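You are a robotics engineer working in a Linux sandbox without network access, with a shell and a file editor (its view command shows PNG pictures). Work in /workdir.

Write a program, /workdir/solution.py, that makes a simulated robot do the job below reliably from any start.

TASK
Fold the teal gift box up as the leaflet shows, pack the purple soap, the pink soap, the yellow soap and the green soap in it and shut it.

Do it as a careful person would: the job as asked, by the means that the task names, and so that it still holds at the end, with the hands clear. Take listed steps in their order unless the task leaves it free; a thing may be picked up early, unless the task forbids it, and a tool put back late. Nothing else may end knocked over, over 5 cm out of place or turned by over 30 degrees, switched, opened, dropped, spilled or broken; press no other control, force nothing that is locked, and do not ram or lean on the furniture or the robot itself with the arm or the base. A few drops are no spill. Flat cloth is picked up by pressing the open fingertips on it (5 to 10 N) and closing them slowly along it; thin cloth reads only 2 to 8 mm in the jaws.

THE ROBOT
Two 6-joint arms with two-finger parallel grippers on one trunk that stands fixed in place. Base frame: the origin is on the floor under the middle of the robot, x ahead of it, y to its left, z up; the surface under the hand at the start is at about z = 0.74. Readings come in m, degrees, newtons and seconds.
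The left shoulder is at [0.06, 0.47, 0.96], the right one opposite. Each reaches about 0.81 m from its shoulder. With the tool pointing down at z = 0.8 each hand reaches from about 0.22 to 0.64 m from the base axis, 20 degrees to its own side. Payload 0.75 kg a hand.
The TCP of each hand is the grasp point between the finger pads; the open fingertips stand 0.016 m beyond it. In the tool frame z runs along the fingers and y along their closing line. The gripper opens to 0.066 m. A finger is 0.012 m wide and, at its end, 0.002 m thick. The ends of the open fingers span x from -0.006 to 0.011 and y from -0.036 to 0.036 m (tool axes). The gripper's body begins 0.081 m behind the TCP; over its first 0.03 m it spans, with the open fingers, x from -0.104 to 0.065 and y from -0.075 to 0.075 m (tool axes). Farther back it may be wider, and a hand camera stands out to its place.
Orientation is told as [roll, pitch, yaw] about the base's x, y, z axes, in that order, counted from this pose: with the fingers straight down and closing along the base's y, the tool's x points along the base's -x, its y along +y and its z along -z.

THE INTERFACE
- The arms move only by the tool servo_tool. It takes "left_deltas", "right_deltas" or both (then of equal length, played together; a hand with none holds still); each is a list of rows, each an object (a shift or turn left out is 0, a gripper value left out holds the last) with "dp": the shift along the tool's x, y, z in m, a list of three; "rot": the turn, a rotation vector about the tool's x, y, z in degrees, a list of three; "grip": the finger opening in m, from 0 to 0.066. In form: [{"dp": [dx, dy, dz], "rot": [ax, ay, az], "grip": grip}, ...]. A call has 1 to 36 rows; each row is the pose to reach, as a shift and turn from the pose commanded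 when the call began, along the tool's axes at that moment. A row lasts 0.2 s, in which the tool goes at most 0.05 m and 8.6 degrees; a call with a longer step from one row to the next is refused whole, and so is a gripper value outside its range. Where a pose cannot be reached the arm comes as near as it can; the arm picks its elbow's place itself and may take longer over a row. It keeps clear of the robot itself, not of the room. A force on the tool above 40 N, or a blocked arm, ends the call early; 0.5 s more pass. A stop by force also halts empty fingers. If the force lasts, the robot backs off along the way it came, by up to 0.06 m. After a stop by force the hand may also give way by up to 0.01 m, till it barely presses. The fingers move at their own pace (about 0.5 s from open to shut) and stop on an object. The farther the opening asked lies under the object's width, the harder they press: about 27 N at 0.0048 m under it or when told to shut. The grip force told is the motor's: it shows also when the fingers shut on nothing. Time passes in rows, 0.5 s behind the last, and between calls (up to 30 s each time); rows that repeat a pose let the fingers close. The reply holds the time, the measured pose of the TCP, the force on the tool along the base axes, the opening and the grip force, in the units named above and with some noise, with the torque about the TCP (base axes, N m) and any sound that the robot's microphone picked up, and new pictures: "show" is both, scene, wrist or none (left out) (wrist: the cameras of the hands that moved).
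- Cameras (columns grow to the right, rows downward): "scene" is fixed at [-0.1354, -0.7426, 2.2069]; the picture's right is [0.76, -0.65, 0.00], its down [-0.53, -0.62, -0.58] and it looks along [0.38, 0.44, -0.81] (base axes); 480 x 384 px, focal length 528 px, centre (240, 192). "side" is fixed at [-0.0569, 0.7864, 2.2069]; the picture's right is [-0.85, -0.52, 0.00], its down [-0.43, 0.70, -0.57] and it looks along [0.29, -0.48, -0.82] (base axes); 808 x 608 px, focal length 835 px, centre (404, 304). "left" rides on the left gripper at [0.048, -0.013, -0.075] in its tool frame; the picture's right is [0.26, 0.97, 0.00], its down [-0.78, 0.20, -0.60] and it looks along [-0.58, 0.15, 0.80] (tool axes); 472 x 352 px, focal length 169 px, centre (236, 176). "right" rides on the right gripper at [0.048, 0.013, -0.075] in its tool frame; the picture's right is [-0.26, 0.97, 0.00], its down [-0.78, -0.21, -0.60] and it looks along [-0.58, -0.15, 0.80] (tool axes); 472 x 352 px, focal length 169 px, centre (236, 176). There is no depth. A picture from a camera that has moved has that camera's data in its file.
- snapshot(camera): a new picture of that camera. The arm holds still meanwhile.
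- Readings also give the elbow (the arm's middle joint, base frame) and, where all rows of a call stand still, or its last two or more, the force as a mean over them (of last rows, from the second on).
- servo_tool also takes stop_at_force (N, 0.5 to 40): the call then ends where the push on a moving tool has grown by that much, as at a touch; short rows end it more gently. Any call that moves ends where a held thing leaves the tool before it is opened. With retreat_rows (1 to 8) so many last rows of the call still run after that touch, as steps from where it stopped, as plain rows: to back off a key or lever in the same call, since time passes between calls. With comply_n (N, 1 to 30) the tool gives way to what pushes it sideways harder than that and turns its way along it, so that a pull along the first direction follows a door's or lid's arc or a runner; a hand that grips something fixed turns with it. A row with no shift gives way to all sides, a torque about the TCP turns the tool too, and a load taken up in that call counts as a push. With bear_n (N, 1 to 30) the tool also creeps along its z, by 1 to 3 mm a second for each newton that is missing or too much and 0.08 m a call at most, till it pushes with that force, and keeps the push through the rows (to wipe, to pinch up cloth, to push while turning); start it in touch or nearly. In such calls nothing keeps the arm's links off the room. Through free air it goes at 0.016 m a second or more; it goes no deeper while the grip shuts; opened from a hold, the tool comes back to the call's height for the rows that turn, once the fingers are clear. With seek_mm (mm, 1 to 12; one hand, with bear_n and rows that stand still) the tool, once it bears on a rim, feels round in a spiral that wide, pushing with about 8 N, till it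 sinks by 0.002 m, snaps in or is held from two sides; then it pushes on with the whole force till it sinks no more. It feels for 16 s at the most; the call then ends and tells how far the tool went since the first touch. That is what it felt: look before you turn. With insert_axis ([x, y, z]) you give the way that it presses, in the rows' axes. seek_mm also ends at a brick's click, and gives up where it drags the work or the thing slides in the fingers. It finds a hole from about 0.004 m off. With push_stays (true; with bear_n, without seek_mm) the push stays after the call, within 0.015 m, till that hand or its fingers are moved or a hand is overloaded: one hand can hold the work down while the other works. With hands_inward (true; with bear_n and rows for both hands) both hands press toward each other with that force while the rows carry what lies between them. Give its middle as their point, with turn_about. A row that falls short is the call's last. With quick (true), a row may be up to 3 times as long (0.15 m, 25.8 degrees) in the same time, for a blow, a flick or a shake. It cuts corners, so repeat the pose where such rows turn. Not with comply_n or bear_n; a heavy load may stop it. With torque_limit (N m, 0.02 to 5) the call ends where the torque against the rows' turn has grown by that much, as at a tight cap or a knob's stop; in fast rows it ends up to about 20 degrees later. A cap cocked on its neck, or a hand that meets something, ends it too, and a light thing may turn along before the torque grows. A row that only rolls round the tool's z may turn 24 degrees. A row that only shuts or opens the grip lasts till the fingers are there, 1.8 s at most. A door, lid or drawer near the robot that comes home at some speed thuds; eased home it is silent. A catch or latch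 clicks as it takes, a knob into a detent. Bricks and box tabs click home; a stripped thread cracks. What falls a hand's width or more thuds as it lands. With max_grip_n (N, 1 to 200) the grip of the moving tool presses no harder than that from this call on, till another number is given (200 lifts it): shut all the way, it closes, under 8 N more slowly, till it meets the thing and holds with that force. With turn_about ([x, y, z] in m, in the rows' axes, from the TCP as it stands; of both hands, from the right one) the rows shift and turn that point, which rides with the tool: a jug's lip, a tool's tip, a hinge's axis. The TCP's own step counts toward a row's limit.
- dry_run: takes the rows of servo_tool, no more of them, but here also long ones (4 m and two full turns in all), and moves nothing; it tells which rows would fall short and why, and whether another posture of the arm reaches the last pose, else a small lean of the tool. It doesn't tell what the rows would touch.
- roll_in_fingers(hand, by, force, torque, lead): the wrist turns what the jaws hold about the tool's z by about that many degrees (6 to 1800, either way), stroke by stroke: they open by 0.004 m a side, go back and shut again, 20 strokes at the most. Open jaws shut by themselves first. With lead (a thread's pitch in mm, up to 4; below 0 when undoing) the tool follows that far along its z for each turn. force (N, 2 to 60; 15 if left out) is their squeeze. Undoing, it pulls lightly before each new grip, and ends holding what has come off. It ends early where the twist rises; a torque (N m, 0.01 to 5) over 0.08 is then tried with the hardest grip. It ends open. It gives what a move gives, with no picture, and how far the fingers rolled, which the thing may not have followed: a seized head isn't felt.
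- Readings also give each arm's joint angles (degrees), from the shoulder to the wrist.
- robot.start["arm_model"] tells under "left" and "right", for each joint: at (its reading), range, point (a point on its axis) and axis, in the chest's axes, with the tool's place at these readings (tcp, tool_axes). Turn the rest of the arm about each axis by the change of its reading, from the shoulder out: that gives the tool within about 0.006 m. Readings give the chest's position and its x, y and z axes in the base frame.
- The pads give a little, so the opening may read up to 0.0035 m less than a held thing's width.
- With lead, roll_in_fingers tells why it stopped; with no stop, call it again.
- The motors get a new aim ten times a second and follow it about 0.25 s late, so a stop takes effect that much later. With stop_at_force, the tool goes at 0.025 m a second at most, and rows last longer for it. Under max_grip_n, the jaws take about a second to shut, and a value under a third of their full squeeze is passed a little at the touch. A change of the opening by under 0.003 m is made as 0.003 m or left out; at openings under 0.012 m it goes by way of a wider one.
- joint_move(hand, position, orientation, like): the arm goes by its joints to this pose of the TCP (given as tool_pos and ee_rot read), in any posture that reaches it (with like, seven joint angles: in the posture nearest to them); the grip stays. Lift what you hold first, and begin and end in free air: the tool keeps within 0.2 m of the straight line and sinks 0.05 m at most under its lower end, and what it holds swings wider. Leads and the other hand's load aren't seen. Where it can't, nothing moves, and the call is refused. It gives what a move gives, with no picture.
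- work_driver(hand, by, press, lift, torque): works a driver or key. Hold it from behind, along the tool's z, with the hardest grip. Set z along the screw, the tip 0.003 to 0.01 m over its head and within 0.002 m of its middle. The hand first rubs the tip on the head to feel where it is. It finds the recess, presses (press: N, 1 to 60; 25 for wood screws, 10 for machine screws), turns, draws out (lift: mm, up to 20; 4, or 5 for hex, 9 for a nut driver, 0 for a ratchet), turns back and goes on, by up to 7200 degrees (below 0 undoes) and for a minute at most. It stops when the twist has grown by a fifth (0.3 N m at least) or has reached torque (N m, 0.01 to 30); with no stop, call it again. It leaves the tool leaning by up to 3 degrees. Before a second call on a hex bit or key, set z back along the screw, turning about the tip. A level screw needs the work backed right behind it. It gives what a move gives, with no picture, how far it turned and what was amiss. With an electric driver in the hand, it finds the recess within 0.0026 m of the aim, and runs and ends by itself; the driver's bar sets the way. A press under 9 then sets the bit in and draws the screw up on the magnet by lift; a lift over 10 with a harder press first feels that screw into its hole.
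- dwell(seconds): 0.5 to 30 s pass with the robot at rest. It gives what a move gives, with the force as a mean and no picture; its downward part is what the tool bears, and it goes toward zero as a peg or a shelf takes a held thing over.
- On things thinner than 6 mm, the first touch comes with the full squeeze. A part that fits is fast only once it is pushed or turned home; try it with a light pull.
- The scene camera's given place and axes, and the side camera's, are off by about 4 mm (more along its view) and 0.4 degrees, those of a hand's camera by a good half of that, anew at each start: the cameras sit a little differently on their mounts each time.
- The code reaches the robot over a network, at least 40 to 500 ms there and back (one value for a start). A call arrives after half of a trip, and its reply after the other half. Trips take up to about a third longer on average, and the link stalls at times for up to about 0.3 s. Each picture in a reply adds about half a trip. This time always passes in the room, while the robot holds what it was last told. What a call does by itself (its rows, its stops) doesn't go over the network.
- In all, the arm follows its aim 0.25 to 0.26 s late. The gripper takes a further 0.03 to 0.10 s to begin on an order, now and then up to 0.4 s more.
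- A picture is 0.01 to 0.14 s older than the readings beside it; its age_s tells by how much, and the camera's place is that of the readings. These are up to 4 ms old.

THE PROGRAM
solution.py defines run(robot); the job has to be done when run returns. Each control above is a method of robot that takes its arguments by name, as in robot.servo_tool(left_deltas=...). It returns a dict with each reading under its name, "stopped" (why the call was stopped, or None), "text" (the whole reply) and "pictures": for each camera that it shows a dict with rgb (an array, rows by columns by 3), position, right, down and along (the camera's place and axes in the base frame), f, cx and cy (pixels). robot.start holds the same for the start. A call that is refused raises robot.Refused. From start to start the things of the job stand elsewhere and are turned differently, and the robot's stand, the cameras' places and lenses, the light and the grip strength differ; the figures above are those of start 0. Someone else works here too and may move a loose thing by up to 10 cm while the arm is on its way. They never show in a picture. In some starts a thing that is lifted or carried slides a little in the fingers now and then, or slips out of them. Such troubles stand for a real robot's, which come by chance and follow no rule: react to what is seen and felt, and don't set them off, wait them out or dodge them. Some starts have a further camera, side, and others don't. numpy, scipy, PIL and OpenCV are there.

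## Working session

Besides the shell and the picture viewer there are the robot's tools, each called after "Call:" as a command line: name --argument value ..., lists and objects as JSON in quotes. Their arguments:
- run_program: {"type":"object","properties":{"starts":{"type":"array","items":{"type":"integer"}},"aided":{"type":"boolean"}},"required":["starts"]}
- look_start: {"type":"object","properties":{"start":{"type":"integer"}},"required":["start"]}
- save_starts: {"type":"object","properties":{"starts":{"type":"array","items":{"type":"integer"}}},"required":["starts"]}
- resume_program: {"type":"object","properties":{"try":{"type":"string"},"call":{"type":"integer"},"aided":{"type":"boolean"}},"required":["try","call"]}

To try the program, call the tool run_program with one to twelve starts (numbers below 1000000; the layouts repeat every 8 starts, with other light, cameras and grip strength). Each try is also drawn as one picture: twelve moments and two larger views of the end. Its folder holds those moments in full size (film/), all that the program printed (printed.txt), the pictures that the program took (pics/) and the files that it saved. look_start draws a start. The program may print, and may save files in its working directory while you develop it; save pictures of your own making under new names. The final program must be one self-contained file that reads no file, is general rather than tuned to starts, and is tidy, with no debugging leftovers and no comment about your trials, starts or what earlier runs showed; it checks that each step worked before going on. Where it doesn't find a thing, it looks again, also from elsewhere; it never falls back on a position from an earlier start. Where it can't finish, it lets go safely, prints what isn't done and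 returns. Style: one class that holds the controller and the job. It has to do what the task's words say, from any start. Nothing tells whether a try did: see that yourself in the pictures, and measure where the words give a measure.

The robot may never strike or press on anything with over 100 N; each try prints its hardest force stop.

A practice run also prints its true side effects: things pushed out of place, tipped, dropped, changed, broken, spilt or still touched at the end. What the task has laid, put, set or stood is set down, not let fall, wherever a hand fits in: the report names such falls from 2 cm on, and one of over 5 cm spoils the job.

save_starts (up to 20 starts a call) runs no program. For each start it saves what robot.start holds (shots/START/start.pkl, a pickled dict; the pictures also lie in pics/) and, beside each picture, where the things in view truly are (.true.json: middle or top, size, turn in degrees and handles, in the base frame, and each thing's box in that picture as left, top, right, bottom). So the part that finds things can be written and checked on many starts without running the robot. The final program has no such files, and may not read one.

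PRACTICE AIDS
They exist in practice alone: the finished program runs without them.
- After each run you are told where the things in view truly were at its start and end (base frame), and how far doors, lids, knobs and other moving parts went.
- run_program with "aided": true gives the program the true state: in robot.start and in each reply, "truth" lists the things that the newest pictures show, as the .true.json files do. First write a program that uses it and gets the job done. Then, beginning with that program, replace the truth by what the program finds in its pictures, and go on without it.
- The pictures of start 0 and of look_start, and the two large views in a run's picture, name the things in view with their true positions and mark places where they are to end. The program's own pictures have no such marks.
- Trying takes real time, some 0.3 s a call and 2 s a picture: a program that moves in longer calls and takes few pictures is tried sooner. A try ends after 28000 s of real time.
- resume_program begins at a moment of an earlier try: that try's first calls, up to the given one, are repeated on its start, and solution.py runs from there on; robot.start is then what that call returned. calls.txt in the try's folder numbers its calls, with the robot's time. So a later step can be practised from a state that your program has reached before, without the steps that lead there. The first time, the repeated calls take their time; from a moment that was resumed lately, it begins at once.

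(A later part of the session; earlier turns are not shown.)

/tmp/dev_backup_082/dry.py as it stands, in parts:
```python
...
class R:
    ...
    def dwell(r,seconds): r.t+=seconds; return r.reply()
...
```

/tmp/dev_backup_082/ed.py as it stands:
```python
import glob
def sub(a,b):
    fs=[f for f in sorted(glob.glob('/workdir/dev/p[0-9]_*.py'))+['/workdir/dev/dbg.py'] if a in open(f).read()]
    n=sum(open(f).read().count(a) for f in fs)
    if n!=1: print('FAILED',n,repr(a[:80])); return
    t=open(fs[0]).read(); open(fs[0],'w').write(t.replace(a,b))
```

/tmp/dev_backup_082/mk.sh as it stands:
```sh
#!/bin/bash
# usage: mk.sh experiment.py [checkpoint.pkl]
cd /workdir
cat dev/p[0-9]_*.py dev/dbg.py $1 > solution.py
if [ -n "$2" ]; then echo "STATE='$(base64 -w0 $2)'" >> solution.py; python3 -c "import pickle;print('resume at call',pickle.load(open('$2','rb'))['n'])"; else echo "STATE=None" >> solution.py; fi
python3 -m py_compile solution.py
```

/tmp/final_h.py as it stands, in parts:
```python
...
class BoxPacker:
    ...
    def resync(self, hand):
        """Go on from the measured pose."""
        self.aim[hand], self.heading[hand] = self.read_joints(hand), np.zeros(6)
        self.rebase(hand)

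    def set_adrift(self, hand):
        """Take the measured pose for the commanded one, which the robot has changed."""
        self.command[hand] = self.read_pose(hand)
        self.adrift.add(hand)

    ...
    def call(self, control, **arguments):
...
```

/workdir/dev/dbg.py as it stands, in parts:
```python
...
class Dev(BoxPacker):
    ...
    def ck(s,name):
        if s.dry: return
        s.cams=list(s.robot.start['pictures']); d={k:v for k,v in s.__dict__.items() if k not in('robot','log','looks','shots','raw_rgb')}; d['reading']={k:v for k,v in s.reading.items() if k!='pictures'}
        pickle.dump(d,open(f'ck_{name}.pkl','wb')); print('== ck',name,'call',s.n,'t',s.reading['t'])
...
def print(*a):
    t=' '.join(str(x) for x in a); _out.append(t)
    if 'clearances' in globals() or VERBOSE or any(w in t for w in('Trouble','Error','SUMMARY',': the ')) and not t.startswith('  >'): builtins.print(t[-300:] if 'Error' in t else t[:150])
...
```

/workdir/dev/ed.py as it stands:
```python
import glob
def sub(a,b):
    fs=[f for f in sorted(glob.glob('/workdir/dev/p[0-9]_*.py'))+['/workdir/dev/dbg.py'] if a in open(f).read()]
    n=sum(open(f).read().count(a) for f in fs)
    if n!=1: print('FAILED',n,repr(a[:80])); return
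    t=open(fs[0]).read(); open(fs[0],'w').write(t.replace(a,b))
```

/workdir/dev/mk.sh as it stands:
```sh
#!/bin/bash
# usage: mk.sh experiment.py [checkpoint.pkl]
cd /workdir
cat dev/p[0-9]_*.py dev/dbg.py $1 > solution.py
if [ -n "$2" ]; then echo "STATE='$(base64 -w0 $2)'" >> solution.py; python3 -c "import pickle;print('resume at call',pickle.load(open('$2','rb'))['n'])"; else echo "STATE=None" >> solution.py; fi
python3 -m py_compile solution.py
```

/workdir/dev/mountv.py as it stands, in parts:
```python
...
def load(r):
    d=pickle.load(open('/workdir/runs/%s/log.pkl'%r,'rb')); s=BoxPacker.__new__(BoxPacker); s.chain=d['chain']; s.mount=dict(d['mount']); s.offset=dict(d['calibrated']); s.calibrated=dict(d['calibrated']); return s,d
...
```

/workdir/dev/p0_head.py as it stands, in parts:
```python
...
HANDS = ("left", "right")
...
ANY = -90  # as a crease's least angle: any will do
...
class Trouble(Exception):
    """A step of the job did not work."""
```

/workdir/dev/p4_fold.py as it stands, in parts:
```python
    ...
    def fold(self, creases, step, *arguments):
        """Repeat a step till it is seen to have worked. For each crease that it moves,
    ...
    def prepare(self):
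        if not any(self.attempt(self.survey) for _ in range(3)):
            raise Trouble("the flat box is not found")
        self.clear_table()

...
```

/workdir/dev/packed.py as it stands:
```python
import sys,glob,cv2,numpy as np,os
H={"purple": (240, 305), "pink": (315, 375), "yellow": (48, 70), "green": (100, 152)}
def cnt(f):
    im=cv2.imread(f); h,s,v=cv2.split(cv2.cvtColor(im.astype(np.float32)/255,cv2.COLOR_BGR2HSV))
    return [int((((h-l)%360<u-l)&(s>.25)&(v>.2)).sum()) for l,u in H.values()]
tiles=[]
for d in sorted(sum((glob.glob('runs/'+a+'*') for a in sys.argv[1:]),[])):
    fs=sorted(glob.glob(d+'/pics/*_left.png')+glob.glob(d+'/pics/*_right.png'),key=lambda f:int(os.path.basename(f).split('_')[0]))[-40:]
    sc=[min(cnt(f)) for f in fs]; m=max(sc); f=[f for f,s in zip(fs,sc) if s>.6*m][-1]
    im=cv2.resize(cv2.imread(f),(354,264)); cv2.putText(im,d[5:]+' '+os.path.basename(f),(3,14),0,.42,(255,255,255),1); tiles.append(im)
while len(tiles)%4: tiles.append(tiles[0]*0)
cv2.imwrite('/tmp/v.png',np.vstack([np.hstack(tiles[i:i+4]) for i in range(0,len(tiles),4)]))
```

```bash
cd /workdir; python3 dev/packed.py 131; grep -n -i -B4 -A6 "stop" runs/131_start84/calls.txt | cut -c1-200 | head -50
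```

```text
(no output)
```

View /tmp/v.png

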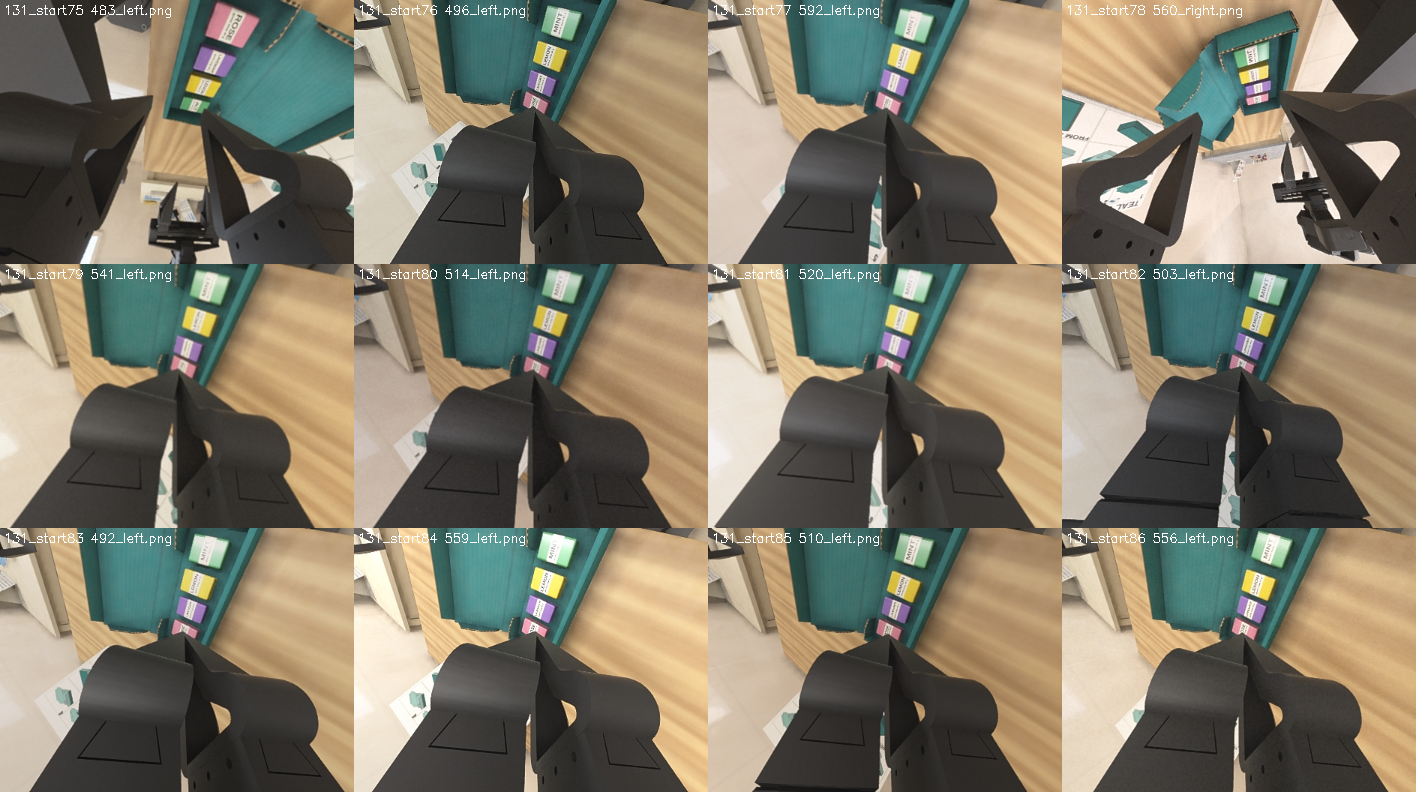

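```bash
cd /workdir; sed -n 1,3p runs/131_start84/calls.txt | cut -c1-200; sed -n 168,232p runs/131_start84/calls.txt | cut -c1-110; cat dev/stops.py | head -20; cat dev/probe.py
```

```text
1 4.5 s servo_tool
2 4.6 s snapshot
3 4.7 s snapshot
168 365.9 s snapshot
169 372.1 s servo_tool
170 372.2 s snapshot
171 372.4 s snapshot
172 374.6 s servo_tool
173 377.2 s servo_tool
174 379.6 s servo_tool
175 381.4 s servo_tool
176 386.7 s servo_tool
177 386.8 s snapshot
178 386.9 s snapshot
179 392.6 s servo_tool
180 392.7 s snapshot
181 392.8 s snapshot
182 395.0 s servo_tool
183 396.0 s servo_tool
184 398.0 s servo_tool
185 400.1 s servo_tool
186 403.1 s servo_tool
187 411.5 s servo_tool
188 413.1 s servo_tool
189 414.8 s servo_tool
190 415.9 s servo_tool
191 417.1 s servo_tool
192 418.3 s servo_tool
193 420.1 s servo_tool
194 421.7 s servo_tool
195 427.1 s servo_tool
196 427.2 s snapshot
197 427.4 s snapshot
198 433.8 s servo_tool
199 433.9 s snapshot
200 434.0 s snapshot
201 441.8 s servo_tool
202 447.3 s servo_tool
203 447.4 s snapshot
204 447.6 s snapshot
205 450.0 s servo_tool
206 452.7 s servo_tool
207 455.1 s servo_tool
208 456.9 s servo_tool
209 462.4 s servo_tool
210 462.5 s snapshot
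211 462.6 s snapshot
212 468.2 s servo_tool
213 468.3 s snapshot
214 468.5 s snapshot
215 470.7 s servo_tool
216 471.7 s servo_tool
217 473.8 s servo_tool
218 475.8 s servo_tool
219 478.8 s servo_tool
220 486.2 s servo_tool
221 487.8 s servo_tool
222 489.4 s servo_tool
223 491.1 s servo_tool
224 494.0 s servo_tool
225 495.0 s servo_tool
226 495.8 s servo_tool
227 497.5 s servo_tool
228 498.7 s servo_tool
229 500.7 s servo_tool
230 502.7 s servo_tool
231 504.1 s servo_tool
232 505.9 s servo_tool
# stops.py run: where the arms were at each stop
import sys; a=sys.argv; sys.argv=['x']; __name__='lg'; exec(open('/workdir/dev/sec.py').read())
for f in sorted(glob.glob('/workdir/runs/%s*/log.pkl'%a[1])):
    s=load(f.split('/')[-2])
    for l in s.log:
        r=l['r']
        if r.get('stopped'):
            at(s,l['n']); h='left' if 'left hand' in r['stopped'] else 'right'
            print(f.split('/')[-2],l['n'],re.sub(r'the force on the tool passed its limit at|\(the read.*|stopped in','',r['stopped'])[:70],np.round(r[h+'_joint angles']).astype(int)[[0,1,3,4,5,6]],'tip',(s.tip(h)*1000).round().astype(int),'f1',(s.tip(h,1)*1000).round().astype(int),'box',s.box.round(3)[[0,1,3]])
def run(robot):
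    T={}
    def show(r):
        for t in r.get('truth') or []: T[t['name'].replace('teal gift box ','')]=t
    s=robot.start
    for h in('left','right'): print(s['t'],h,s[h+'_tool_pos'],s[h+'_ee_rot'],s[h+'_gripper_width'],s[h+'_contact_force'],s[h+'_joint angles'])
    print(s.get('stopped')); show(s)
    for c in ('left','right','scene'): show(robot.snapshot(camera=c))
    print({k:t['now'] for k,t in T.items() if 'now' in t and abs(t['now'])>2},T['teal gift box']['centre'],T['teal gift box']['yaw'])
```

```bash
cd /workdir; sed -n 10,50p runs/131_start77/calls.txt | cut -c1-110; ls runs/131_start77/pics | grep png | sed -n 18,50p | tr '\n' ' '
```

```text
10 29.6 s servo_tool
11 32.1 s servo_tool
12 37.8 s servo_tool
13 38.0 s snapshot
14 38.4 s snapshot
15 43.3 s servo_tool
16 43.7 s snapshot
17 46.5 s servo_tool
18 49.9 s servo_tool
19 51.2 s servo_tool
20 53.1 s servo_tool
21 55.3 s servo_tool
22 56.7 s servo_tool
23 58.5 s servo_tool
24 63.8 s servo_tool
25 64.1 s snapshot
26 64.5 s snapshot
27 66.5 s servo_tool
28 67.8 s servo_tool
29 69.8 s servo_tool
30 71.6 s servo_tool
31 73.7 s servo_tool
32 74.0 s snapshot
33 74.4 s snapshot
34 82.0 s servo_tool
35 82.3 s snapshot
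36 86.4 s servo_tool
37 86.6 s snapshot
38 89.5 s servo_tool
39 93.0 s servo_tool
40 94.4 s servo_tool
41 96.2 s servo_tool
42 98.7 s servo_tool
43 100.3 s servo_tool
44 102.2 s servo_tool
45 107.4 s servo_tool
46 107.8 s snapshot
47 108.2 s snapshot
48 111.7 s servo_tool
49 112.0 s snapshot
50 112.4 s snapshot
012_right.png 013_left.png 013_right.png 017_left.png 018_right.png 021_right.png 033_left.png 034_right.png 041_left.png 042_right.png 045_right.png 047_right.png 059_left.png 061_right.png 063_left.png 064_right.png 067_left.png 068_right.png 076_left.png 077_right.png 080_left.png 081_right.png 096_left.png 097_right.png 100_left.png 101_right.png 106_left.png 107_right.png 121_left.png 122_right.png 124_left.png 125_right.png 130_left.png 
```

```bash
cd /workdir; cp dev/probe.py solution.py
```

```text
(no output)
```

Call:
resume_program --try "131_start84" --call 181 --aided true

```text
start 84: the program ran to its end; ended at 393 s after 3 calls; force stops 1, the hardest at 40 N; side effects: none; picture: runs/132_start84/film.png
truly, at the start (base frame, m): teal gift box middle [0.387, 0.028, 0.741], turned -59.0 degrees; purple soap middle [0.434, 0.323, 0.749], turned -83.0 degrees; teal gift box inside top [0.388, 0.029, 0.743], turned -59.0 degrees; pink soap middle [0.551, 0.316, 0.749], turned -103.0 degrees; yellow soap middle [0.508, -0.168, 0.749], turned -112.0 degrees; green soap middle [0.603, -0.264, 0.749], turned -54.0 degrees; teal gift box left back ear middle [0.385, 0.182, 0.741], turned to 0.0 degrees (shut 90.0, open 0.0); teal gift box left side middle [0.318, 0.141, 0.741], turned to 0.0 degrees (shut 90.0, open 0.0); teal gift box left lid wing middle [0.457, 0.214, 0.741], turned to 0.0 degrees (shut 90.0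, open 0.0); teal gift box back wall middle [0.455, 0.07, 0.741], turned to -0.0 degrees (shut 90.0, open 0.0); teal gift box left front ear middle [0.249, 0.098, 0.741], turned to -0.0 degrees (shut 90.0, open 0.0); teal gift box lid middle [0.518, 0.108, 0.741], turned to -0.0 degrees (shut 90.0, open 0.0); teal gift box inner wall middle [0.278, -0.038, 0.741], turned to -0.0 degrees (shut 90.0, open 0.0); teal gift box wall top middle [0.298, -0.026, 0.741], turned to -0.0 degrees (shut 90.0, open 0.0); teal gift box front wall middle [0.319, -0.014, 0.741], turned to -0.0 degrees (shut 90.0, open 0.0); teal gift box lid flap middle [0.578, 0.145, 0.741], turned to 0.0 degrees (shut 90.0, open 0.0)
truly, at the end (base frame, m): teal gift box middle [0.391, 0.012, 0.742], turned -89.0 degrees; purple soap middle [0.434, 0.323, 0.749], turned -83.0 degrees; teal gift box inside top [0.393, 0.012, 0.743], turned -89.0 degrees; pink soap middle [0.551, 0.316, 0.749], turned -103.0 degrees; yellow soap middle [0.499, -0.24, 0.749], turned -89.0 degrees; green soap middle [0.603, -0.264, 0.749], turned -54.0 degrees; teal gift box right back ear middle [0.45, -0.079, 0.766], turned to 85.7 degrees (shut 90.0, open 0.0); teal gift box right side middle [0.393, -0.103, 0.762], turned to 79.7 degrees (shut 90.0, open 0.0); teal gift box right front ear middle [0.334, -0.079, 0.766], turned to 84.3 degrees (shut 90.0, open 0.0); teal gift box right lid wing middle [0.55, -0.107, 0.742], turned to 0.5 degrees (shut 90.0, open 0.0); teal gift box left side middle [0.389, 0.128, 0.762], turned to 76.0 degrees (shut 90.0, open 0.0); teal gift box back wall middle [0.471, 0.013, 0.742], turned to -0.0 degrees (shut 90.0, open 0.0); teal gift box left front ear middle [0.331, 0.103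, 0.768], turned to 82.7 degrees (shut 90.0, open 0.0); teal gift box left back ear middle [0.448, 0.107, 0.767], turned to 84.1 degrees (shut 90.0, open 0.0); teal gift box front wall middle [0.317, 0.011, 0.756], turned to 44.3 degrees (shut 90.0, open 0.0); teal gift box wall top middle [0.3, 0.01, 0.773], turned to 1.0 degrees (shut 90.0, open 0.0)
truly, parts that move: teal gift box left back ear turns from 90 (shut) to 0 (open) degrees: 0 at the start, -0.1 to 142.4 on the way, 84.1 at the end; teal gift box left side turns from 90 (shut) to 0 (open) degrees: 0 at the start, -0.1 to 128.2 on the way, 76 at the end; teal gift box left lid wing turns from 90 (shut) to 0 (open) degrees: 0 at the start, 0 to 0.6 on the way, 0.6 at the end; teal gift box back wall turns from 90 (shut) to 0 (open) degrees: -0 at the start, -0.3 to 0.6 on the way, -0 at the end; teal gift box left front ear turns from 90 (shut) to 0 (open) degrees: -0 at the start, -0.6 to 139.9 on the way, 82.7 at the end; teal gift box lid turns from 90 (shut) to 0 (open) degrees: -0 at the start, -0.1 to 0.1 on the way, 0 at the end; teal gift box inner wall turns from 90 (shut) to 0 (open) degrees: -0 at the start, -5.4 to -0 on the way, -0.3 at the end; teal gift box wall top turns from 90 (shut) to 0 (open) degrees: -0 at the start, -2.5 to 1 on the way, 1 at the end
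392.8 left [0.3768, 0.1803, 0.9241] [-6.6, -35.5, -82.7] 0.0647 [7.2, -4.5, -3.2] [28.0, 10.5, 0.0, 111.4, 43.8, 50.9, -83.2]
392.8 right [0.427, -0.0995, 0.8572] [5.7, 8.3, 2.2] 0.0418 [-12.8, -11.6, 0.8] [41.6, 41.7, 0.0, 65.9, 10.0, 75.4, 37.0]
None
{'right back ear': 85.7, 'right side': 79.7, 'right front ear': 84.3, 'left side': 76.0, 'left front ear': 82.7, 'left back ear': 84.1, 'front wall': 44.3} [0.391, 0.012, 0.742] -89.0
```

Call:
resume_program --try "131_start84" --call 189 --aided true

```text
start 84: the program ran to its end; ended at 415 s after 3 calls; force stops 0; side effects: gift inner is still touched; gift right side is still touched; picture: runs/133_start84/film.png
truly, at the start (base frame, m): teal gift box middle [0.387, 0.028, 0.741], turned -59.0 degrees; purple soap middle [0.434, 0.323, 0.749], turned -83.0 degrees; teal gift box inside top [0.388, 0.029, 0.743], turned -59.0 degrees; pink soap middle [0.551, 0.316, 0.749], turned -103.0 degrees; yellow soap middle [0.508, -0.168, 0.749], turned -112.0 degrees; green soap middle [0.603, -0.264, 0.749], turned -54.0 degrees; teal gift box left back ear middle [0.385, 0.182, 0.741], turned to 0.0 degrees (shut 90.0, open 0.0); teal gift box left side middle [0.318, 0.141, 0.741], turned to 0.0 degrees (shut 90.0, open 0.0); teal gift box left lid wing middle [0.457, 0.214, 0.741], turned to 0.0 degrees (shut 90.0, open 0.0); teal gift box back wall middle [0.455, 0.07, 0.741], turned to -0.0 degrees (shut 90.0, open 0.0); teal gift box left front ear middle [0.249, 0.098, 0.741], turned to -0.0 degrees (shut 90.0, open 0.0); teal gift box lid middle [0.518, 0.108, 0.741], turned to -0.0 degrees (shut 90.0, open 0.0); teal gift box inner wall middle [0.278, -0.038, 0.741], turned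 to -0.0 degrees (shut 90.0, open 0.0); teal gift box wall top middle [0.298, -0.026, 0.741], turned to -0.0 degrees (shut 90.0, open 0.0); teal gift box front wall middle [0.319, -0.014, 0.741], turned to -0.0 degrees (shut 90.0, open 0.0); teal gift box lid flap middle [0.578, 0.145, 0.741], turned to 0.0 degrees (shut 90.0, open 0.0)
truly, at the end (base frame, m): teal gift box middle [0.397, 0.02, 0.741], turned -92.0 degrees; purple soap middle [0.434, 0.323, 0.749], turned -83.0 degrees; teal gift box inside top [0.399, 0.02, 0.743], turned -92.0 degrees; pink soap middle [0.551, 0.316, 0.749], turned -103.0 degrees; yellow soap middle [0.499, -0.24, 0.749], turned -89.0 degrees; green soap middle [0.603, -0.264, 0.749], turned -54.0 degrees; teal gift box right back ear middle [0.451, -0.074, 0.765], turned to 85.7 degrees (shut 90.0, open 0.0); teal gift box right side middle [0.393, -0.095, 0.762], turned to 81.2 degrees (shut 90.0, open 0.0); teal gift box wall top middle [0.343, 0.022, 0.785], turned to 50.4 degrees (shut 90.0, open 0.0); teal gift box inner wall middle [0.366, 0.021, 0.786], turned to 39.2 degrees (shut 90.0, open 0.0); teal gift box left front ear middle [0.352, 0.112, 0.765], turned to 106.4 degrees (shut 90.0, open 0.0); teal gift box front wall middle [0.339, 0.022, 0.762], turned to 92.7 degrees (shut 90.0, open 0.0); teal gift box left side middle [0.402, 0.135, 0.762], turned to 81.3 degrees (shut 90.0, open 0.0); teal gift box right lid wing middle [0.549, -0.108, 0.742], turned to 0.5 degrees (shut 90.0, open 0.0); teal gift box back wall middle [0.477, 0.017, 0.741], turned to 0.0 degrees (shut 90.0, open 0.0); teal gift box left back ear middle [0.459, 0.109, 0.765], turned to 84.0 degrees (shut 90.0, open 0.0)
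truly, parts that move: teal gift box left back ear turns from 90 (shut) to 0 (open) degrees: 0 at the start, 0 to 84.1 on the way, 84 at the end; teal gift box left side turns from 90 (shut) to 0 (open) degrees: 0 at the start, 0 to 81.3 on the way, 81.3 at the end; teal gift box left lid wing turns from 90 (shut) to 0 (open) degrees: 0 at the start, 0 to 0 on the way, 0 at the end; teal gift box back wall turns from 90 (shut) to 0 (open) degrees: -0 at the start, -0 to -0 on the way, 0 at the end; teal gift box left front ear turns from 90 (shut) to 0 (open) degrees: -0 at the start, -0 to 107.1 on the way, 106.4 at the end; teal gift box lid turns from 90 (shut) to 0 (open) degrees: -0 at the start, -0 to -0 on the way, 0 at the end; teal gift box inner wall turns from 90 (shut) to 0 (open) degrees: -0 at the start, -0.3 to 39.2 on the way, 39.2 at the end; teal gift box wall top turns from 90 (shut) to 0 (open) degrees: -0 at the start, -0 to 57.4 on the way, 50.4 at the end
414.8 left [0.3465, 0.0784, 0.7945] [15.4, -16.6, -85.6] 0.0449 [-11.8, 15.4, 27.9] [56.1, 29.5, 0.0, 105.7, -14.0, 23.6, -15.5]
414.8 right [0.4316, -0.0958, 0.7805] [15.6, 6.7, 2.1] 0.0021 [6.6, 6.2, 13.7] [39.1, 45.2, 0.0, 76.5, 20.0, 55.7, 26.9]
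None
{'right back ear': 85.7, 'right side': 81.2, 'wall top': 50.4, 'inner wall': 39.2, 'left front ear': 106.4, 'front wall': 92.7, 'right front ear': 107.3, 'left side': 81.2, 'left back ear': 84.0} [0.397, 0.02, 0.741] -92.0
```

```bash
cd /workdir; for k in 84 76; do awk '{d=$2-p; p=$2; if($4!="snapshot" && $4!="dry_run" && $1<182) printf "%s:%s%.1f ", $1, ($4=="dwell"?"W":""), d}' runs/131_start$k/calls.txt; echo; echo; done; cat runs/131_start84/printed.txt; grep -l "stopped" runs/1[0-2]*/out.txt | head -20
```

```text
1:4.5 6:2.8 7:3.0 8:4.5 9:6.4 10:4.6 11:2.1 12:5.3 15:6.1 17:2.6 18:3.1 19:1.3 20:1.8 21:2.0 22:1.2 23:1.6 24:5.1 27:3.3 30:6.4 33:2.2 34:2.2 35:3.6 36:1.9 37:5.2 41:4.4 45:1.8 46:3.2 47:2.1 49:4.2 50:W2.7 52:2.1 54:5.8 58:4.4 62:1.8 63:3.4 64:2.0 66:4.2 67:W2.6 69:2.0 71:5.8 74:5.7 77:2.1 78:3.5 79:2.0 80:3.6 81:1.0 82:1.0 83:1.0 84:1.0 85:W10.6 86:3.3 87:6.2 90:5.6 93:2.2 94:3.4 95:2.0 96:3.6 97:1.0 98:1.0 99:1.0 100:1.1 101:W10.5 102:3.3 103:6.2 106:6.0 109:2.0 110:3.1 111:1.8 112:1.8 113:5.1 117:5.1 121:1.8 122:1.5 123:2.0 124:7.3 125:W8.6 126:3.3 127:1.4 128:3.2 132:5.0 136:1.8 138:1.0 140:2.0 142:7.2 143:W8.6 144:3.2 145:1.6 146:3.5 150:4.4 154:1.8 155:7.8 156:1.0 157:2.6 159:3.2 161:4.4 162:W4.5 164:5.4 165:8.0 166:3.0 169:6.2 172:2.2 173:2.6 174:2.4 175:1.8 176:5.3 179:5.7 

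1:4.5 6:3.0 7:3.0 8:4.6 9:6.5 10:4.6 11:2.2 12:5.7 15:6.3 17:2.6 18:2.7 19:1.2 20:1.9 21:2.0 22:1.5 23:1.6 24:5.1 27:3.4 30:6.3 33:2.2 34:2.8 35:3.7 36:1.8 37:5.3 41:4.4 45:1.9 46:3.4 47:2.1 49:4.3 50:W2.6 52:2.0 54:5.8 58:4.5 62:1.8 63:3.5 64:2.0 66:4.2 67:W2.7 69:2.1 71:5.8 74:5.8 77:2.3 78:3.3 79:2.0 80:3.7 81:1.0 82:1.1 83:1.0 84:1.1 85:W10.6 86:3.3 87:6.3 90:5.8 93:2.3 94:3.2 95:2.1 96:3.7 97:1.0 98:1.1 99:1.0 100:1.1 101:W10.6 102:3.3 103:6.2 106:6.0 109:2.0 110:2.6 111:1.9 112:1.8 113:5.1 117:5.1 121:1.9 123:1.1 125:2.0 126:7.4 127:W8.6 128:3.3 129:1.4 130:3.5 134:5.1 138:1.9 140:1.1 142:2.0 144:7.2 145:W8.7 146:3.3 147:1.2 148:3.5 152:4.4 156:2.0 157:7.9 158:1.0 159:2.7 161:3.3 163:4.4 164:W10.6 166:5.5 167:8.0 168:3.1 171:6.1 174:2.2 175:2.7 176:2.6 177:1.9 178:5.3 181:5.7 

lock front: the arm was stopped in row 3 (left hand): the force on the tool passed its limit at 40 N (the readings are from after the stop); the commanded pose is now the measured one
The box is folded, packed and shut.
runs/102_start1002/out.txt
runs/102_start1008/out.txt
runs/102_start1060/out.txt
runs/102_start1073/out.txt
runs/108_start123460/out.txt
runs/111_start123460/out.txt
runs/114_start42/out.txt
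runs/117_start42/out.txt
runs/119_start1060/out.txt
runs/120_start123460/out.txt
```

```bash
cd /workdir; cat > solution.py <<'E'
def run(robot):
    s=robot.start
    def show(s):
        for h in('left','right'): print(s['t'],h,s[h+'_tool_pos'],s[h+'_contact_force'],s[h+'_joint angles'])
    show(s)
    r=robot.dwell(seconds=10); show(r); print(repr(r['stopped'])); print(r['text'][:400]); print([k for k in r])
    r=robot.dwell(seconds=1); show(r); print(repr(r['stopped']))
E
python3 - <<'E'
import glob,collections
for d in sorted(glob.glob('/workdir/runs/*/calls.txt')):
    n=int(d.split('/')[-2][:3])
    if n<85: continue
    p=0;W=[]
    for l in open(d):
        a=l.split(); t=float(a[1])
        if a[3]=='dwell': W.append((int(a[0]),round(t-p,1)))
        p=t
    if len(W)<7: continue
    # expected lengths
    base=min(w for _,w in W[:2])-2
    odd=[(c,w) for c,w in W if min(abs(w-base-e) for e in(2,3,4,8,10,15,30))>.45]
    if odd: print(d.split('/')[-2],odd)
E
```

```text
086_start32 [(494, 31.4)]
090_start34 [(484, 31.5)]
095_start34 [(247, 1.7)]
097_start39 [(600, 31.2)]
097_start44 [(493, 31.8)]
102_start1002 [(501, 31.6)]
102_start1008 [(512, 31.4)]
102_start1036 [(471, 31.3)]
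102_start1059 [(470, 31.2)]
102_start1060 [(572, 31.2)]
102_start1073 [(494, 31.3)]
102_start39 [(495, 31.2)]
102_start42 [(482, 31.4)]
108_start123460 [(506, 31.6)]
130_start2049 [(522, 31.5)]
130_start63 [(542, 31.5)]
```

Call:
resume_program --try "131_start84" --call 161

```text
start 84: the program ran to its end; ended at 351 s after 2 calls; force stops 1, the hardest at 40 N; side effects: gift is still touched; gift inner is still touched; picture: runs/134_start84/film.png
truly, at the start (base frame, m): teal gift box middle [0.387, 0.028, 0.741], turned -59.0 degrees; purple soap middle [0.434, 0.323, 0.749], turned -83.0 degrees; teal gift box inside top [0.388, 0.029, 0.743], turned -59.0 degrees; pink soap middle [0.551, 0.316, 0.749], turned -103.0 degrees; yellow soap middle [0.508, -0.168, 0.749], turned -112.0 degrees; green soap middle [0.603, -0.264, 0.749], turned -54.0 degrees; teal gift box left back ear middle [0.385, 0.182, 0.741], turned to 0.0 degrees (shut 90.0, open 0.0); teal gift box left side middle [0.318, 0.141, 0.741], turned to 0.0 degrees (shut 90.0, open 0.0); teal gift box left lid wing middle [0.457, 0.214, 0.741], turned to 0.0 degrees (shut 90.0, open 0.0); teal gift box back wall middle [0.455, 0.07, 0.741], turned to -0.0 degrees (shut 90.0, open 0.0); teal gift box left front ear middle [0.249, 0.098, 0.741], turned to -0.0 degrees (shut 90.0, open 0.0); teal gift box lid middle [0.518, 0.108, 0.741], turned to -0.0 degrees (shut 90.0, open 0.0); teal gift box inner wall middle [0.278, -0.038, 0.741], turned to -0.0 degrees (shut 90.0, open 0.0); teal gift box wall top middle [0.298, -0.026, 0.741], turned to -0.0 degrees (shut 90.0, open 0.0); teal gift box front wall middle [0.319, -0.014, 0.741], turned to -0.0 degrees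 (shut 90.0, open 0.0); teal gift box lid flap middle [0.578, 0.145, 0.741], turned to 0.0 degrees (shut 90.0, open 0.0)
truly, at the end (base frame, m): teal gift box middle [0.346, -0.001, 0.742], turned -96.0 degrees; purple soap middle [0.434, 0.323, 0.749], turned -83.0 degrees; teal gift box inside top [0.348, -0.001, 0.743], turned -96.0 degrees; pink soap middle [0.551, 0.316, 0.749], turned -103.0 degrees; yellow soap middle [0.499, -0.24, 0.749], turned -89.0 degrees; green soap middle [0.603, -0.264, 0.749], turned -54.0 degrees; teal gift box left front ear middle [0.297, 0.097, 0.768], turned to 84.0 degrees (shut 90.0, open 0.0); teal gift box back wall middle [0.425, -0.009, 0.741], turned to 0.2 degrees (shut 90.0, open 0.0); teal gift box inner wall middle [0.268, 0.007, 0.807], turned to -0.3 degrees (shut 90.0, open 0.0); teal gift box front wall middle [0.281, 0.006, 0.762], turned to 72.8 degrees (shut 90.0, open 0.0); teal gift box right back ear middle [0.394, -0.099, 0.766], turned to 85.7 degrees (shut 90.0, open 0.0); teal gift box wall top middle [0.274, 0.006, 0.785], turned to 1.0 degrees (shut 90.0, open 0.0); teal gift box left side middle [0.358, 0.115, 0.762], turned to 75.2 degrees (shut 90.0, open 0.0); teal gift box left back ear middle [0.413, 0.087, 0.767], turned to 84.2 degrees (shut 90.0, open 0.0); teal gift box right side middle [0.334, -0.116, 0.762], turned to 79.1 degrees (shut 90.0, open 0.0); teal gift box right front ear middle [0.279, -0.085, 0.767], turned to 85.1 degrees (shut 90.0, open 0.0)
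truly, parts that move: teal gift box left back ear turns from 90 (shut) to 0 (open) degrees: 0 at the start, -0.1 to 142.4 on the way, 84.2 at the end; teal gift box left side turns from 90 (shut) to 0 (open) degrees: 0 at the start, -0.1 to 128.2 on the way, 75.2 at the end; teal gift box left lid wing turns from 90 (shut) to 0 (open) degrees: 0 at the start, 0 to 0.6 on the way, 0.6 at the end; teal gift box back wall turns from 90 (shut) to 0 (open) degrees: -0 at the start, -0.3 to 0.6 on the way, 0.2 at the end; teal gift box left front ear turns from 90 (shut) to 0 (open) degrees: -0 at the start, -0.6 to 139.9 on the way, 84 at the end; teal gift box lid turns from 90 (shut) to 0 (open) degrees: -0 at the start, -0.1 to 0.1 on the way, 0.1 at the end; teal gift box inner wall turns from 90 (shut) to 0 (open) degrees: -0 at the start, -5.4 to -0 on the way, -0.3 at the end; teal gift box wall top turns from 90 (shut) to 0 (open) degrees: -0 at the start, -2.5 to 1 on the way, 1 at the end
344.6 left [0.2836, 0.091, 0.8283] [-11.6, 10.3, -1.8] [45.0, 21.8, 0.0, 124.8, 91.5, 33.3, -33.0]
344.6 right [0.3678, -0.0077, 0.7635] [0.8, -1.8, 18.3] [50.3, 42.8, 0.0, 90.4, 42.0, 26.1, 105.7]
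349.1 left [0.2866, 0.0916, 0.8285] [1.7, 0.3, 0.7] [44.7, 21.9, 0.0, 124.7, 91.7, 33.3, -33.4]
349.1 right [0.3714, -0.0096, 0.7636] [1.9, -0.3, 2.3] [49.9, 42.9, 0.0, 90.4, 42.2, 26.0, 105.3]
'stopped (right hand): the force on the tool passed its limit at 40 N (the readings are from after the stop); the commanded pose is now the measured one'
t: 349.1
left_tool_pos: [0.2866, 0.0916, 0.8285]
left_ee_rot: [-46.3, 5.2, 1.1]
left_contact_force: [1.7, 0.3, 0.7]
left_mean force: [-10.54, 9.26, -1.86]
left_moment: [0.02, 0.09, -0.13]
left_gripper_width: 0.0659
left_grip_force: 0.6
left_joint angles: [44.7, 21.9, 0.0, 124.7, 91.7, 33.3, -33.4]
left_elbow: [0.1791, 0.3529, 1.2158]
right_tool_pos: [0.3714, -0.0096, 0.7636]
right_ee_rot: [3.3, 31
['stopped', 'text', 't', 'left_tool_pos', 'left_ee_rot', 'left_contact_force', 'left_mean force', 'left_moment', 'left_gripper_width', 'left_grip_force', 'left_joint angles', 'left_elbow', 'right_tool_pos', 'right_ee_rot', 'right_contact_force', 'right_mean force', 'right_moment', 'right_gripper_width', 'right_grip_force', 'right_joint angles', 'right_elbow', 'chest position', 'chest axes', 'stops so far', 'stopped (right hand)', 'pictures']
350.7 left [0.2863, 0.0918, 0.8282] [0.9, 0.1, 0.6] [44.7, 21.9, 0.0, 124.7, 91.7, 33.3, -33.4]
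350.7 right [0.3725, -0.0099, 0.7638] [1.8, 0.0, 1.6] [49.8, 42.9, 0.0, 90.4, 42.2, 25.9, 105.2]
None
```

```bash
cd /workdir; python3 - <<'E'
import glob,pickle,collections
for d in sorted(glob.glob('/workdir/runs/*/calls.txt')):
    n=int(d.split('/')[-2][:3])
    if n<85: continue
    p=0;W=[]
    for l in open(d):
        a=l.split(); t=float(a[1])
        if a[3]=='dwell': W.append(t-p)
        p=t
    if len(W)<12: continue
    base=W[0]-2; S=[round(w-base) for w in W if w<25]
    if S[:16]!=[2,2,10,10,8,8,10,4,3,4,10,10,10,10,3,15]: print(d.split('/')[-2],S)
C=collections.Counter()
for f in sorted(glob.glob('/workdir/runs/*/log.pkl')):
    n=int(f.split('/')[-2][:3])
    if n<60: continue
    try: L=pickle.load(open(f,'rb'))['log']
    except Exception as e: continue
    last=None
    for l in L:
        r=l['r']; v=r.get('stops so far')
        if v is not None:
            C[(bool(r.get('stopped')),v!=last)]+=1
            if v!=last and (not r.get('stopped') or C[(True,True)]<3): print(f.split('/')[-2],l['n'],repr(v)[:100],r.get('stopped') and r['stopped'][:40])
            last=v
print(C)
E
```

```text
085_start32 [2, 2, 10, 10, 8, 8, 10, 4, 3, 4, 10, 10, 10, 10]
088_start32 [2, 2, 10, 10, 8, 8, 10, 4, 3, 4, 10, 10, 10, 10, 15, 3, 15]
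089_start34 [2, 2, 10, 10, 8, 8, 10, 4, 3, 4, 10, 10, 10, 10, 15, 3, 15]
090_start34 [2, 2, 10, 10, 8, 8, 10, 4, 3, 4, 10, 10, 10, 10, 10, 3, 15]
090_start37 [2, 2, 10, 10, 8, 8, 10, 4, 3, 4, 10, 10, 10, 10]
092_start34 [2, 2, 10, 10, 8, 8, 10, 4, 3, 4, 10, 10, 10, 10, 10]
093_start34 [2, 2, 10, 10, 8, 8, 10, 4, 3, 4, 10, 10, 10, 10, 10]
094_start34 [2, 2, 10, 10, 8, 8, 10, 4, 3, 4, 10, 10, 10, 10, 10]
095_start34 [2, 2, 10, 10, 8, 8, 10, 4, 3, 4, 1, 10, 10, 10, 10, 3, 15]
096_start42 [2, 2, 10, 10, 8, 8, 10, 4, 3, 4, 10, 10]
097_start42 [2, 2, 10, 10, 8, 8, 10, 4, 3, 4, 10, 10]
102_start1060 [2, 2, 10, 10, 8, 8, 10, 4, 3, 4, 10, 10, 10, 10, 10, 3, 15]
104_start60 [2, 2, 10, 10, 8, 8, 10, 4, 3, 4, 10, 10, 10, 10, 10, 3, 15]
105_start311113 [2, 2, 10, 10, 8, 8, 10, 4, 3, 4, 10, 10, 10, 10]
106_start311113 [2, 2, 10, 10, 8, 8, 10, 4, 3, 4, 10, 10, 10, 10]
107_start311113 [2, 2, 10, 10, 8, 8, 10, 4, 3, 4, 10, 10, 10, 10]
120_start123460 [2, 2, 10, 10, 8, 8, 10, 4, 3, 4, 10, 10, 10, 10]
121_start1073 [2, 2, 10, 10, 8, 8, 10, 4, 3, 4, 10, 10, 10, 10]
122_start68 [2, 2, 10, 10, 8, 8, 10, 4, 3, 4, 10, 10, 10, 10, 15, 3, 15]
131_start77 [2, 2, 2, 2, 2, 10, 10, 8, 8, 10, 4, 3, 4, 10, 10, 10, 10, 3, 15]
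131_start84 [2, 2, 10, 10, 8, 8, 4, 4, 3, 4, 10, 10, 10, 10, 10, 3, 15]
131_start86 [2, 2, 2, 2, 10, 10, 8, 8, 10, 4, 3, 4, 10, 10, 10, 10, 3, 15]
060_start4 273 '1, the hardest at 40 N' stopped in row 4 (left hand): the force 
063_start0 74 '1, the hardest at 43 N' stopped in row 8 (left hand): the force 
088_start32 454 '1, the hardest at 40 N' None
111_start123460 168 '1, the hardest at 40 N' None
113_start123460 168 '1, the hardest at 40 N' None
119_start1060 226 '2, the hardest at 40 N' None
Counter({(False, False): 1283, (True, True): 44, (True, False): 7, (False, True): 4})
```

```bash
cd /workdir/dev; python3 - <<'E'
from ed import sub
sub('''        self.call("dwell", seconds=seconds)
''','''        stopped = self.call("dwell", seconds=seconds)["stopped"]
        if stopped:
            for hand in HANDS:
                self.set_adrift(hand)
                self.resync(hand)
            raise Trouble("the arm was " + stopped)
''')
E
cd ..; cat > dev/e_sides.py <<'E'
def main(s):
    s.prepare(); s.ck('1')
    for hand in HANDS:
        s.fold({hand + " side": (20, 12), hand + " front ear": (6, ANY)}, s.start_side, hand)
E
dev/mk.sh dev/e_sides.py; awk '{d=$2-p; p=$2; if($4!="snapshot" && $1>45 && $1<150) printf "%s:%s%.1f ", $1, ($4=="dwell"?"W":$4=="dry_run"?"d":""), d}' runs/131_start77/calls.txt
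```

```text
48:3.5 51:5.7 54:2.6 55:2.9 56:3.2 57:2.0 58:5.5 61:d0.7 62:4.6 65:d0.7 66:2.0 67:3.7 68:2.2 69:d0.3 70:4.4 71:W2.8 72:d0.3 73:2.2 74:d0.4 75:6.0 78:6.1 81:6.9 82:d0.6 83:4.6 86:d0.6 87:2.0 88:3.7 89:2.2 90:d0.3 91:4.4 92:W2.8 93:d0.3 94:2.2 95:d0.4 96:6.0 99:5.9 102:6.8 103:d0.7 104:4.6 107:d0.7 108:2.0 109:3.7 110:2.2 111:d0.4 112:4.4 113:W2.9 114:d0.3 115:2.2 116:d0.3 117:6.0 120:6.0 123:6.8 124:5.6 127:2.5 128:2.6 129:2.0 130:2.1 131:5.5 134:d0.9 135:4.6 138:d0.7 139:1.9 140:3.4 141:2.3 142:d0.2 143:4.5 144:W2.8 145:d0.3 146:2.2 147:d0.3 148:6.0 
```

Call:
run_program --starts '[77,86]' --aided true

```text
start 77: the program ran to its end; ended at 189 s after 87 calls; force stops 0; side effects: none; picture: runs/135_start77/film.png
truly, at the start (base frame, m): teal gift box middle [0.403, 0.03, 0.741], turned -87.0 degrees; purple soap middle [0.4, 0.305, 0.749], turned -98.0 degrees; teal gift box inside top [0.404, 0.03, 0.743], turned -87.0 degrees; pink soap middle [0.583, 0.272, 0.749], turned -66.0 degrees; yellow soap middle [0.308, -0.215, 0.749], turned -73.0 degrees; green soap middle [0.587, -0.198, 0.749], turned -85.0 degrees; teal gift box left side middle [0.395, 0.162, 0.741], turned to 0.0 degrees (shut 90.0, open 0.0); teal gift box left front ear middle [0.314, 0.157, 0.741], turned to 0.0 degrees (shut 90.0, open 0.0); teal gift box left back ear middle [0.474, 0.166, 0.741], turned to 0.0 degrees (shut 90.0, open 0.0); teal gift box right front ear middle [0.329, -0.106, 0.741], turned to 0.0 degrees (shut 90.0, open 0.0); teal gift box right side middle [0.41, -0.102, 0.741], turned to 0.0 degrees (shut 90.0, open 0.0); teal gift box front wall middle [0.323, 0.025, 0.741], turned to -0.0 degrees (shut 90.0, open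 0.0); teal gift box wall top middle [0.299, 0.024, 0.741], turned to -0.0 degrees (shut 90.0, open 0.0); teal gift box back wall middle [0.482, 0.034, 0.741], turned to -0.0 degrees (shut 90.0, open 0.0); teal gift box left lid wing middle [0.552, 0.161, 0.741], turned to 0.0 degrees (shut 90.0, open 0.0); teal gift box inner wall middle [0.276, 0.023, 0.741], turned to -0.0 degrees (shut 90.0, open 0.0)
truly, at the end (base frame, m): teal gift box middle [0.298, 0.002, 0.742], turned -89.0 degrees; purple soap middle [0.4, 0.305, 0.749], turned -98.0 degrees; teal gift box inside top [0.3, 0.002, 0.743], turned -89.0 degrees; pink soap middle [0.583, 0.272, 0.749], turned -66.0 degrees; yellow soap middle [0.321, -0.246, 0.749], turned -90.0 degrees; green soap middle [0.556, -0.244, 0.749], turned -91.0 degrees; teal gift box right back ear middle [0.378, -0.128, 0.748], turned to 0.0 degrees (shut 90.0, open 0.0); teal gift box left back ear middle [0.376, 0.134, 0.747], turned to 0.0 degrees (shut 90.0, open 0.0); teal gift box right side middle [0.299, -0.129, 0.748], turned to 19.7 degrees (shut 90.0, open 0.0); teal gift box left side middle [0.297, 0.134, 0.747], turned to 15.4 degrees (shut 90.0, open 0.0); teal gift box right lid wing middle [0.456, -0.118, 0.742], turned to 0.0 degrees (shut 90.0, open 0.0); teal gift box left lid wing middle [0.454, 0.126, 0.742], turned to 0.0 degrees (shut 90.0, open 0.0); teal gift box right front ear middle [0.219, -0.127, 0.754], turned to 14.2 degrees (shut 90.0, open 0.0); teal gift box left front ear middle [0.216, 0.131, 0.752], turned to 10.6 degrees (shut 90.0, open 0.0); teal gift box back wall middle [0.378, 0.003, 0.742], turned to -0.0 degrees (shut 90.0, open 0.0); teal gift box lid middle [0.452, 0.004,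 0.742], turned to -0.0 degrees (shut 90.0, open 0.0)
truly, parts that move: teal gift box left side turns from 90 (shut) to 0 (open) degrees: 0 at the start, 0 to 33.3 on the way, 15.4 at the end; teal gift box left front ear turns from 90 (shut) to 0 (open) degrees: 0 at the start, 0 to 24.4 on the way, 10.6 at the end; teal gift box left back ear turns from 90 (shut) to 0 (open) degrees: 0 at the start, 0 to 0 on the way, 0 at the end; teal gift box right front ear turns from 90 (shut) to 0 (open) degrees: 0 at the start, 0 to 29.4 on the way, 14.2 at the end; teal gift box right side turns from 90 (shut) to 0 (open) degrees: 0 at the start, 0 to 40.6 on the way, 19.7 at the end; teal gift box front wall turns from 90 (shut) to 0 (open) degrees: -0 at the start, -0 to -0 on the way, -0 at the end; teal gift box wall top turns from 90 (shut) to 0 (open) degrees: -0 at the start, -0 to -0 on the way, -0 at the end; teal gift box back wall turns from 90 (shut) to 0 (open) degrees: -0 at the start, -0 to -0 on the way, -0 at the end
SUMMARY done 0 calls 87 back=-0 front=-0 inner=-0 lbe=0 lfe=11 ls=15 lw=0 lid=-0 rbe=0 rfe=14 rs=20 rw=0 top=-0 tuck=0

start 86: the program ran to its end; ended at 138 s after 75 calls; force stops 0; side effects: none; picture: runs/135_start86/film.png
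truly, at the start (base frame, m): teal gift box middle [0.401, 0.014, 0.741], turned -93.0 degrees; purple soap middle [0.382, 0.235, 0.749], turned -72.0 degrees; teal gift box inside top [0.403, 0.014, 0.743], turned -93.0 degrees; pink soap middle [0.556, 0.277, 0.749], turned -66.0 degrees; yellow soap middle [0.467, -0.233, 0.749], turned -88.0 degrees; green soap middle [0.616, -0.274, 0.749], turned -95.0 degrees; teal gift box left front ear middle [0.327, 0.15, 0.741], turned to 0.0 degrees (shut 90.0, open 0.0); teal gift box left side middle [0.409, 0.146, 0.741], turned to 0.0 degrees (shut 90.0, open 0.0); teal gift box front wall middle [0.322, 0.018, 0.741], turned to -0.0 degrees (shut 90.0, open 0.0); teal gift box wall top middle [0.298, 0.02, 0.741], turned to -0.0 degrees (shut 90.0, open 0.0); teal gift box inner wall middle [0.274, 0.021, 0.741], turned to -0.0 degrees (shut 90.0, open 0.0); teal gift box right front ear middle [0.313, -0.113, 0.741], turned to 0.0 degrees (shut 90.0, open 0.0); teal gift box right side middle [0.394, -0.118, 0.741], turned to 0.0 degrees (shut 90.0, open 0.0); teal gift box left back ear middle [0.487, 0.141, 0.741], turned to 0.0 degrees (shut 90.0, open 0.0); teal gift box back wall middle [0.481, 0.009, 0.741], turned to -0.0 degrees (shut 90.0, open 0.0); teal gift box right back ear middle [0.473, -0.122, 0.741], turned to 0.0 degrees (shut 90.0, open 0.0)
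truly, at the end (base frame, m): teal gift box middle [0.297, 0.001, 0.742], turned -88.0 degrees; purple soap middle [0.311, 0.251, 0.749], turned -89.0 degrees; teal gift box inside top [0.298, 0.001, 0.743], turned -88.0 degrees; pink soap middle [0.556, 0.277, 0.749], turned -66.0 degrees; yellow soap middle [0.467, -0.233, 0.749], turned -88.0 degrees; green soap middle [0.616, -0.274, 0.749], turned -95.0 degrees; teal gift box left back ear middle [0.372, 0.134, 0.748], turned to 0.0 degrees (shut 90.0, open 0.0); teal gift box right back ear middle [0.379, -0.128, 0.745], turned to 0.0 degrees (shut 90.0, open 0.0); teal gift box left lid wing middle [0.45, 0.128, 0.742], turned to 0.0 degrees (shut 90.0, open 0.0); teal gift box left side middle [0.293, 0.132, 0.748], turned to 18.5 degrees (shut 90.0, open 0.0); teal gift box right lid wing middle [0.457, -0.116, 0.742], turned to 0.0 degrees (shut 90.0, open 0.0); teal gift box right side middle [0.3, -0.131, 0.745], turned to 10.4 degrees (shut 90.0, open 0.0); teal gift box right front ear middle [0.222, -0.13, 0.757], turned to 28.0 degrees (shut 90.0, open 0.0); teal gift box left front ear middle [0.212, 0.128, 0.752], turned to 8.4 degrees (shut 90.0, open 0.0); teal gift box back wall middle [0.376, 0.004, 0.742], turned to -0.0 degrees (shut 90.0, open 0.0); teal gift box lid middle [0.451, 0.006, 0.741], turned to 0.0 degrees (shut 90.0, open 0.0)
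truly, parts that move: teal gift box left front ear turns from 90 (shut) to 0 (open) degrees: 0 at the start, 0 to 21.7 on the way, 8.4 at the end; teal gift box left side turns from 90 (shut) to 0 (open) degrees: 0 at the start, -0.1 to 39.1 on the way, 18.5 at the end; teal gift box front wall turns from 90 (shut) to 0 (open) degrees: -0 at the start, -0 to -0 on the way, -0 at the end; teal gift box wall top turns from 90 (shut) to 0 (open) degrees: -0 at the start, -0 to -0 on the way, -0 at the end; teal gift box inner wall turns from 90 (shut) to 0 (open) degrees: -0 at the start, -0 to -0 on the way, -0 at the end; teal gift box right front ear turns from 90 (shut) to 0 (open) degrees: 0 at the start, 0 to 55.5 on the way, 28 at the end; teal gift box right side turns from 90 (shut) to 0 (open) degrees: 0 at the start, 0 to 25.2 on the way, 10.4 at the end; teal gift box left back ear turns from 90 (shut) to 0 (open) degrees: 0 at the start, 0 to 0 on the way, 0 at the end
SUMMARY done 0 calls 75 back=-0 front=-0 inner=-0 lbe=0 lfe=8 ls=18 lw=0 lid=0 rbe=0 rfe=28 rs=10 rw=0 top=-0
```

```bash
cd /workdir; sed -n 14,200p runs/135_start77/out.txt | grep -v "purple\|pink\|yellow\|green" | cut -c1-190 | tail -22; cp dev/probe.py solution.py; cat >> solution.py <<'E'
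    print(s['text'][:50])
E
```

```text
== ck 1 call 43 t 101.4
46 app:shift_box a0.99 mv [0 0 0] err [-0.5 -0.1  0.1] 
53 ins:shift_box a0.99 mv [ 4 -1  0] err [ 0.  1. -0.] 
  > 54 every row is in reach
57 app:start_side a0.99 mv [-1  0  0] err [-1.3  0.9  0.1] 
  > 58 every row is in reach
  > 62 every row is in reach
64 side started | lfe=24 ls=33 | ([0.297, 0.005, 0.741], 1.0, 0) | err L [ 1  8 -6] R [ 1 -1  0] Ft -1.5 -0.2
  > 65 every row is in reach
  > 67 every row is in reach
70 ins:fold a0.98 mv [1 1 0] err [ 0.1  1.4 -0.1] ls=16~1(15.4) lfe=12~6(10.6)
  > 71 every row is in reach
74 app:start_side a0.99 mv [-1  0  0] err [-1.2  1.5 -0.2] 
  > 75 every row is in reach
  > 79 every row is in reach
81 side started | lfe=11 ls=15 rfe=29 rs=40 | ([0.298, 0.003, 0.741], 1.0, 0) | err L [-1  1  0] R [ 2 -5 -2] Ft -0.1 -1.0
  > 82 every row is in reach
  > 84 every row is in reach
87 ins:fold a0.99 mv [ 2 -3  0] err [-0.1  0.8 -0. ] rs=20~1(19.7) rfe=13~5(14.2)
SUMMARY done 0 calls 87 back=-0 front=-0 inner=-0 lbe=0 lfe=11 ls=15 lw=0 lid=-0 rbe=0 rfe=14 rs=20 rw=0 top=-0 tuck=0
```

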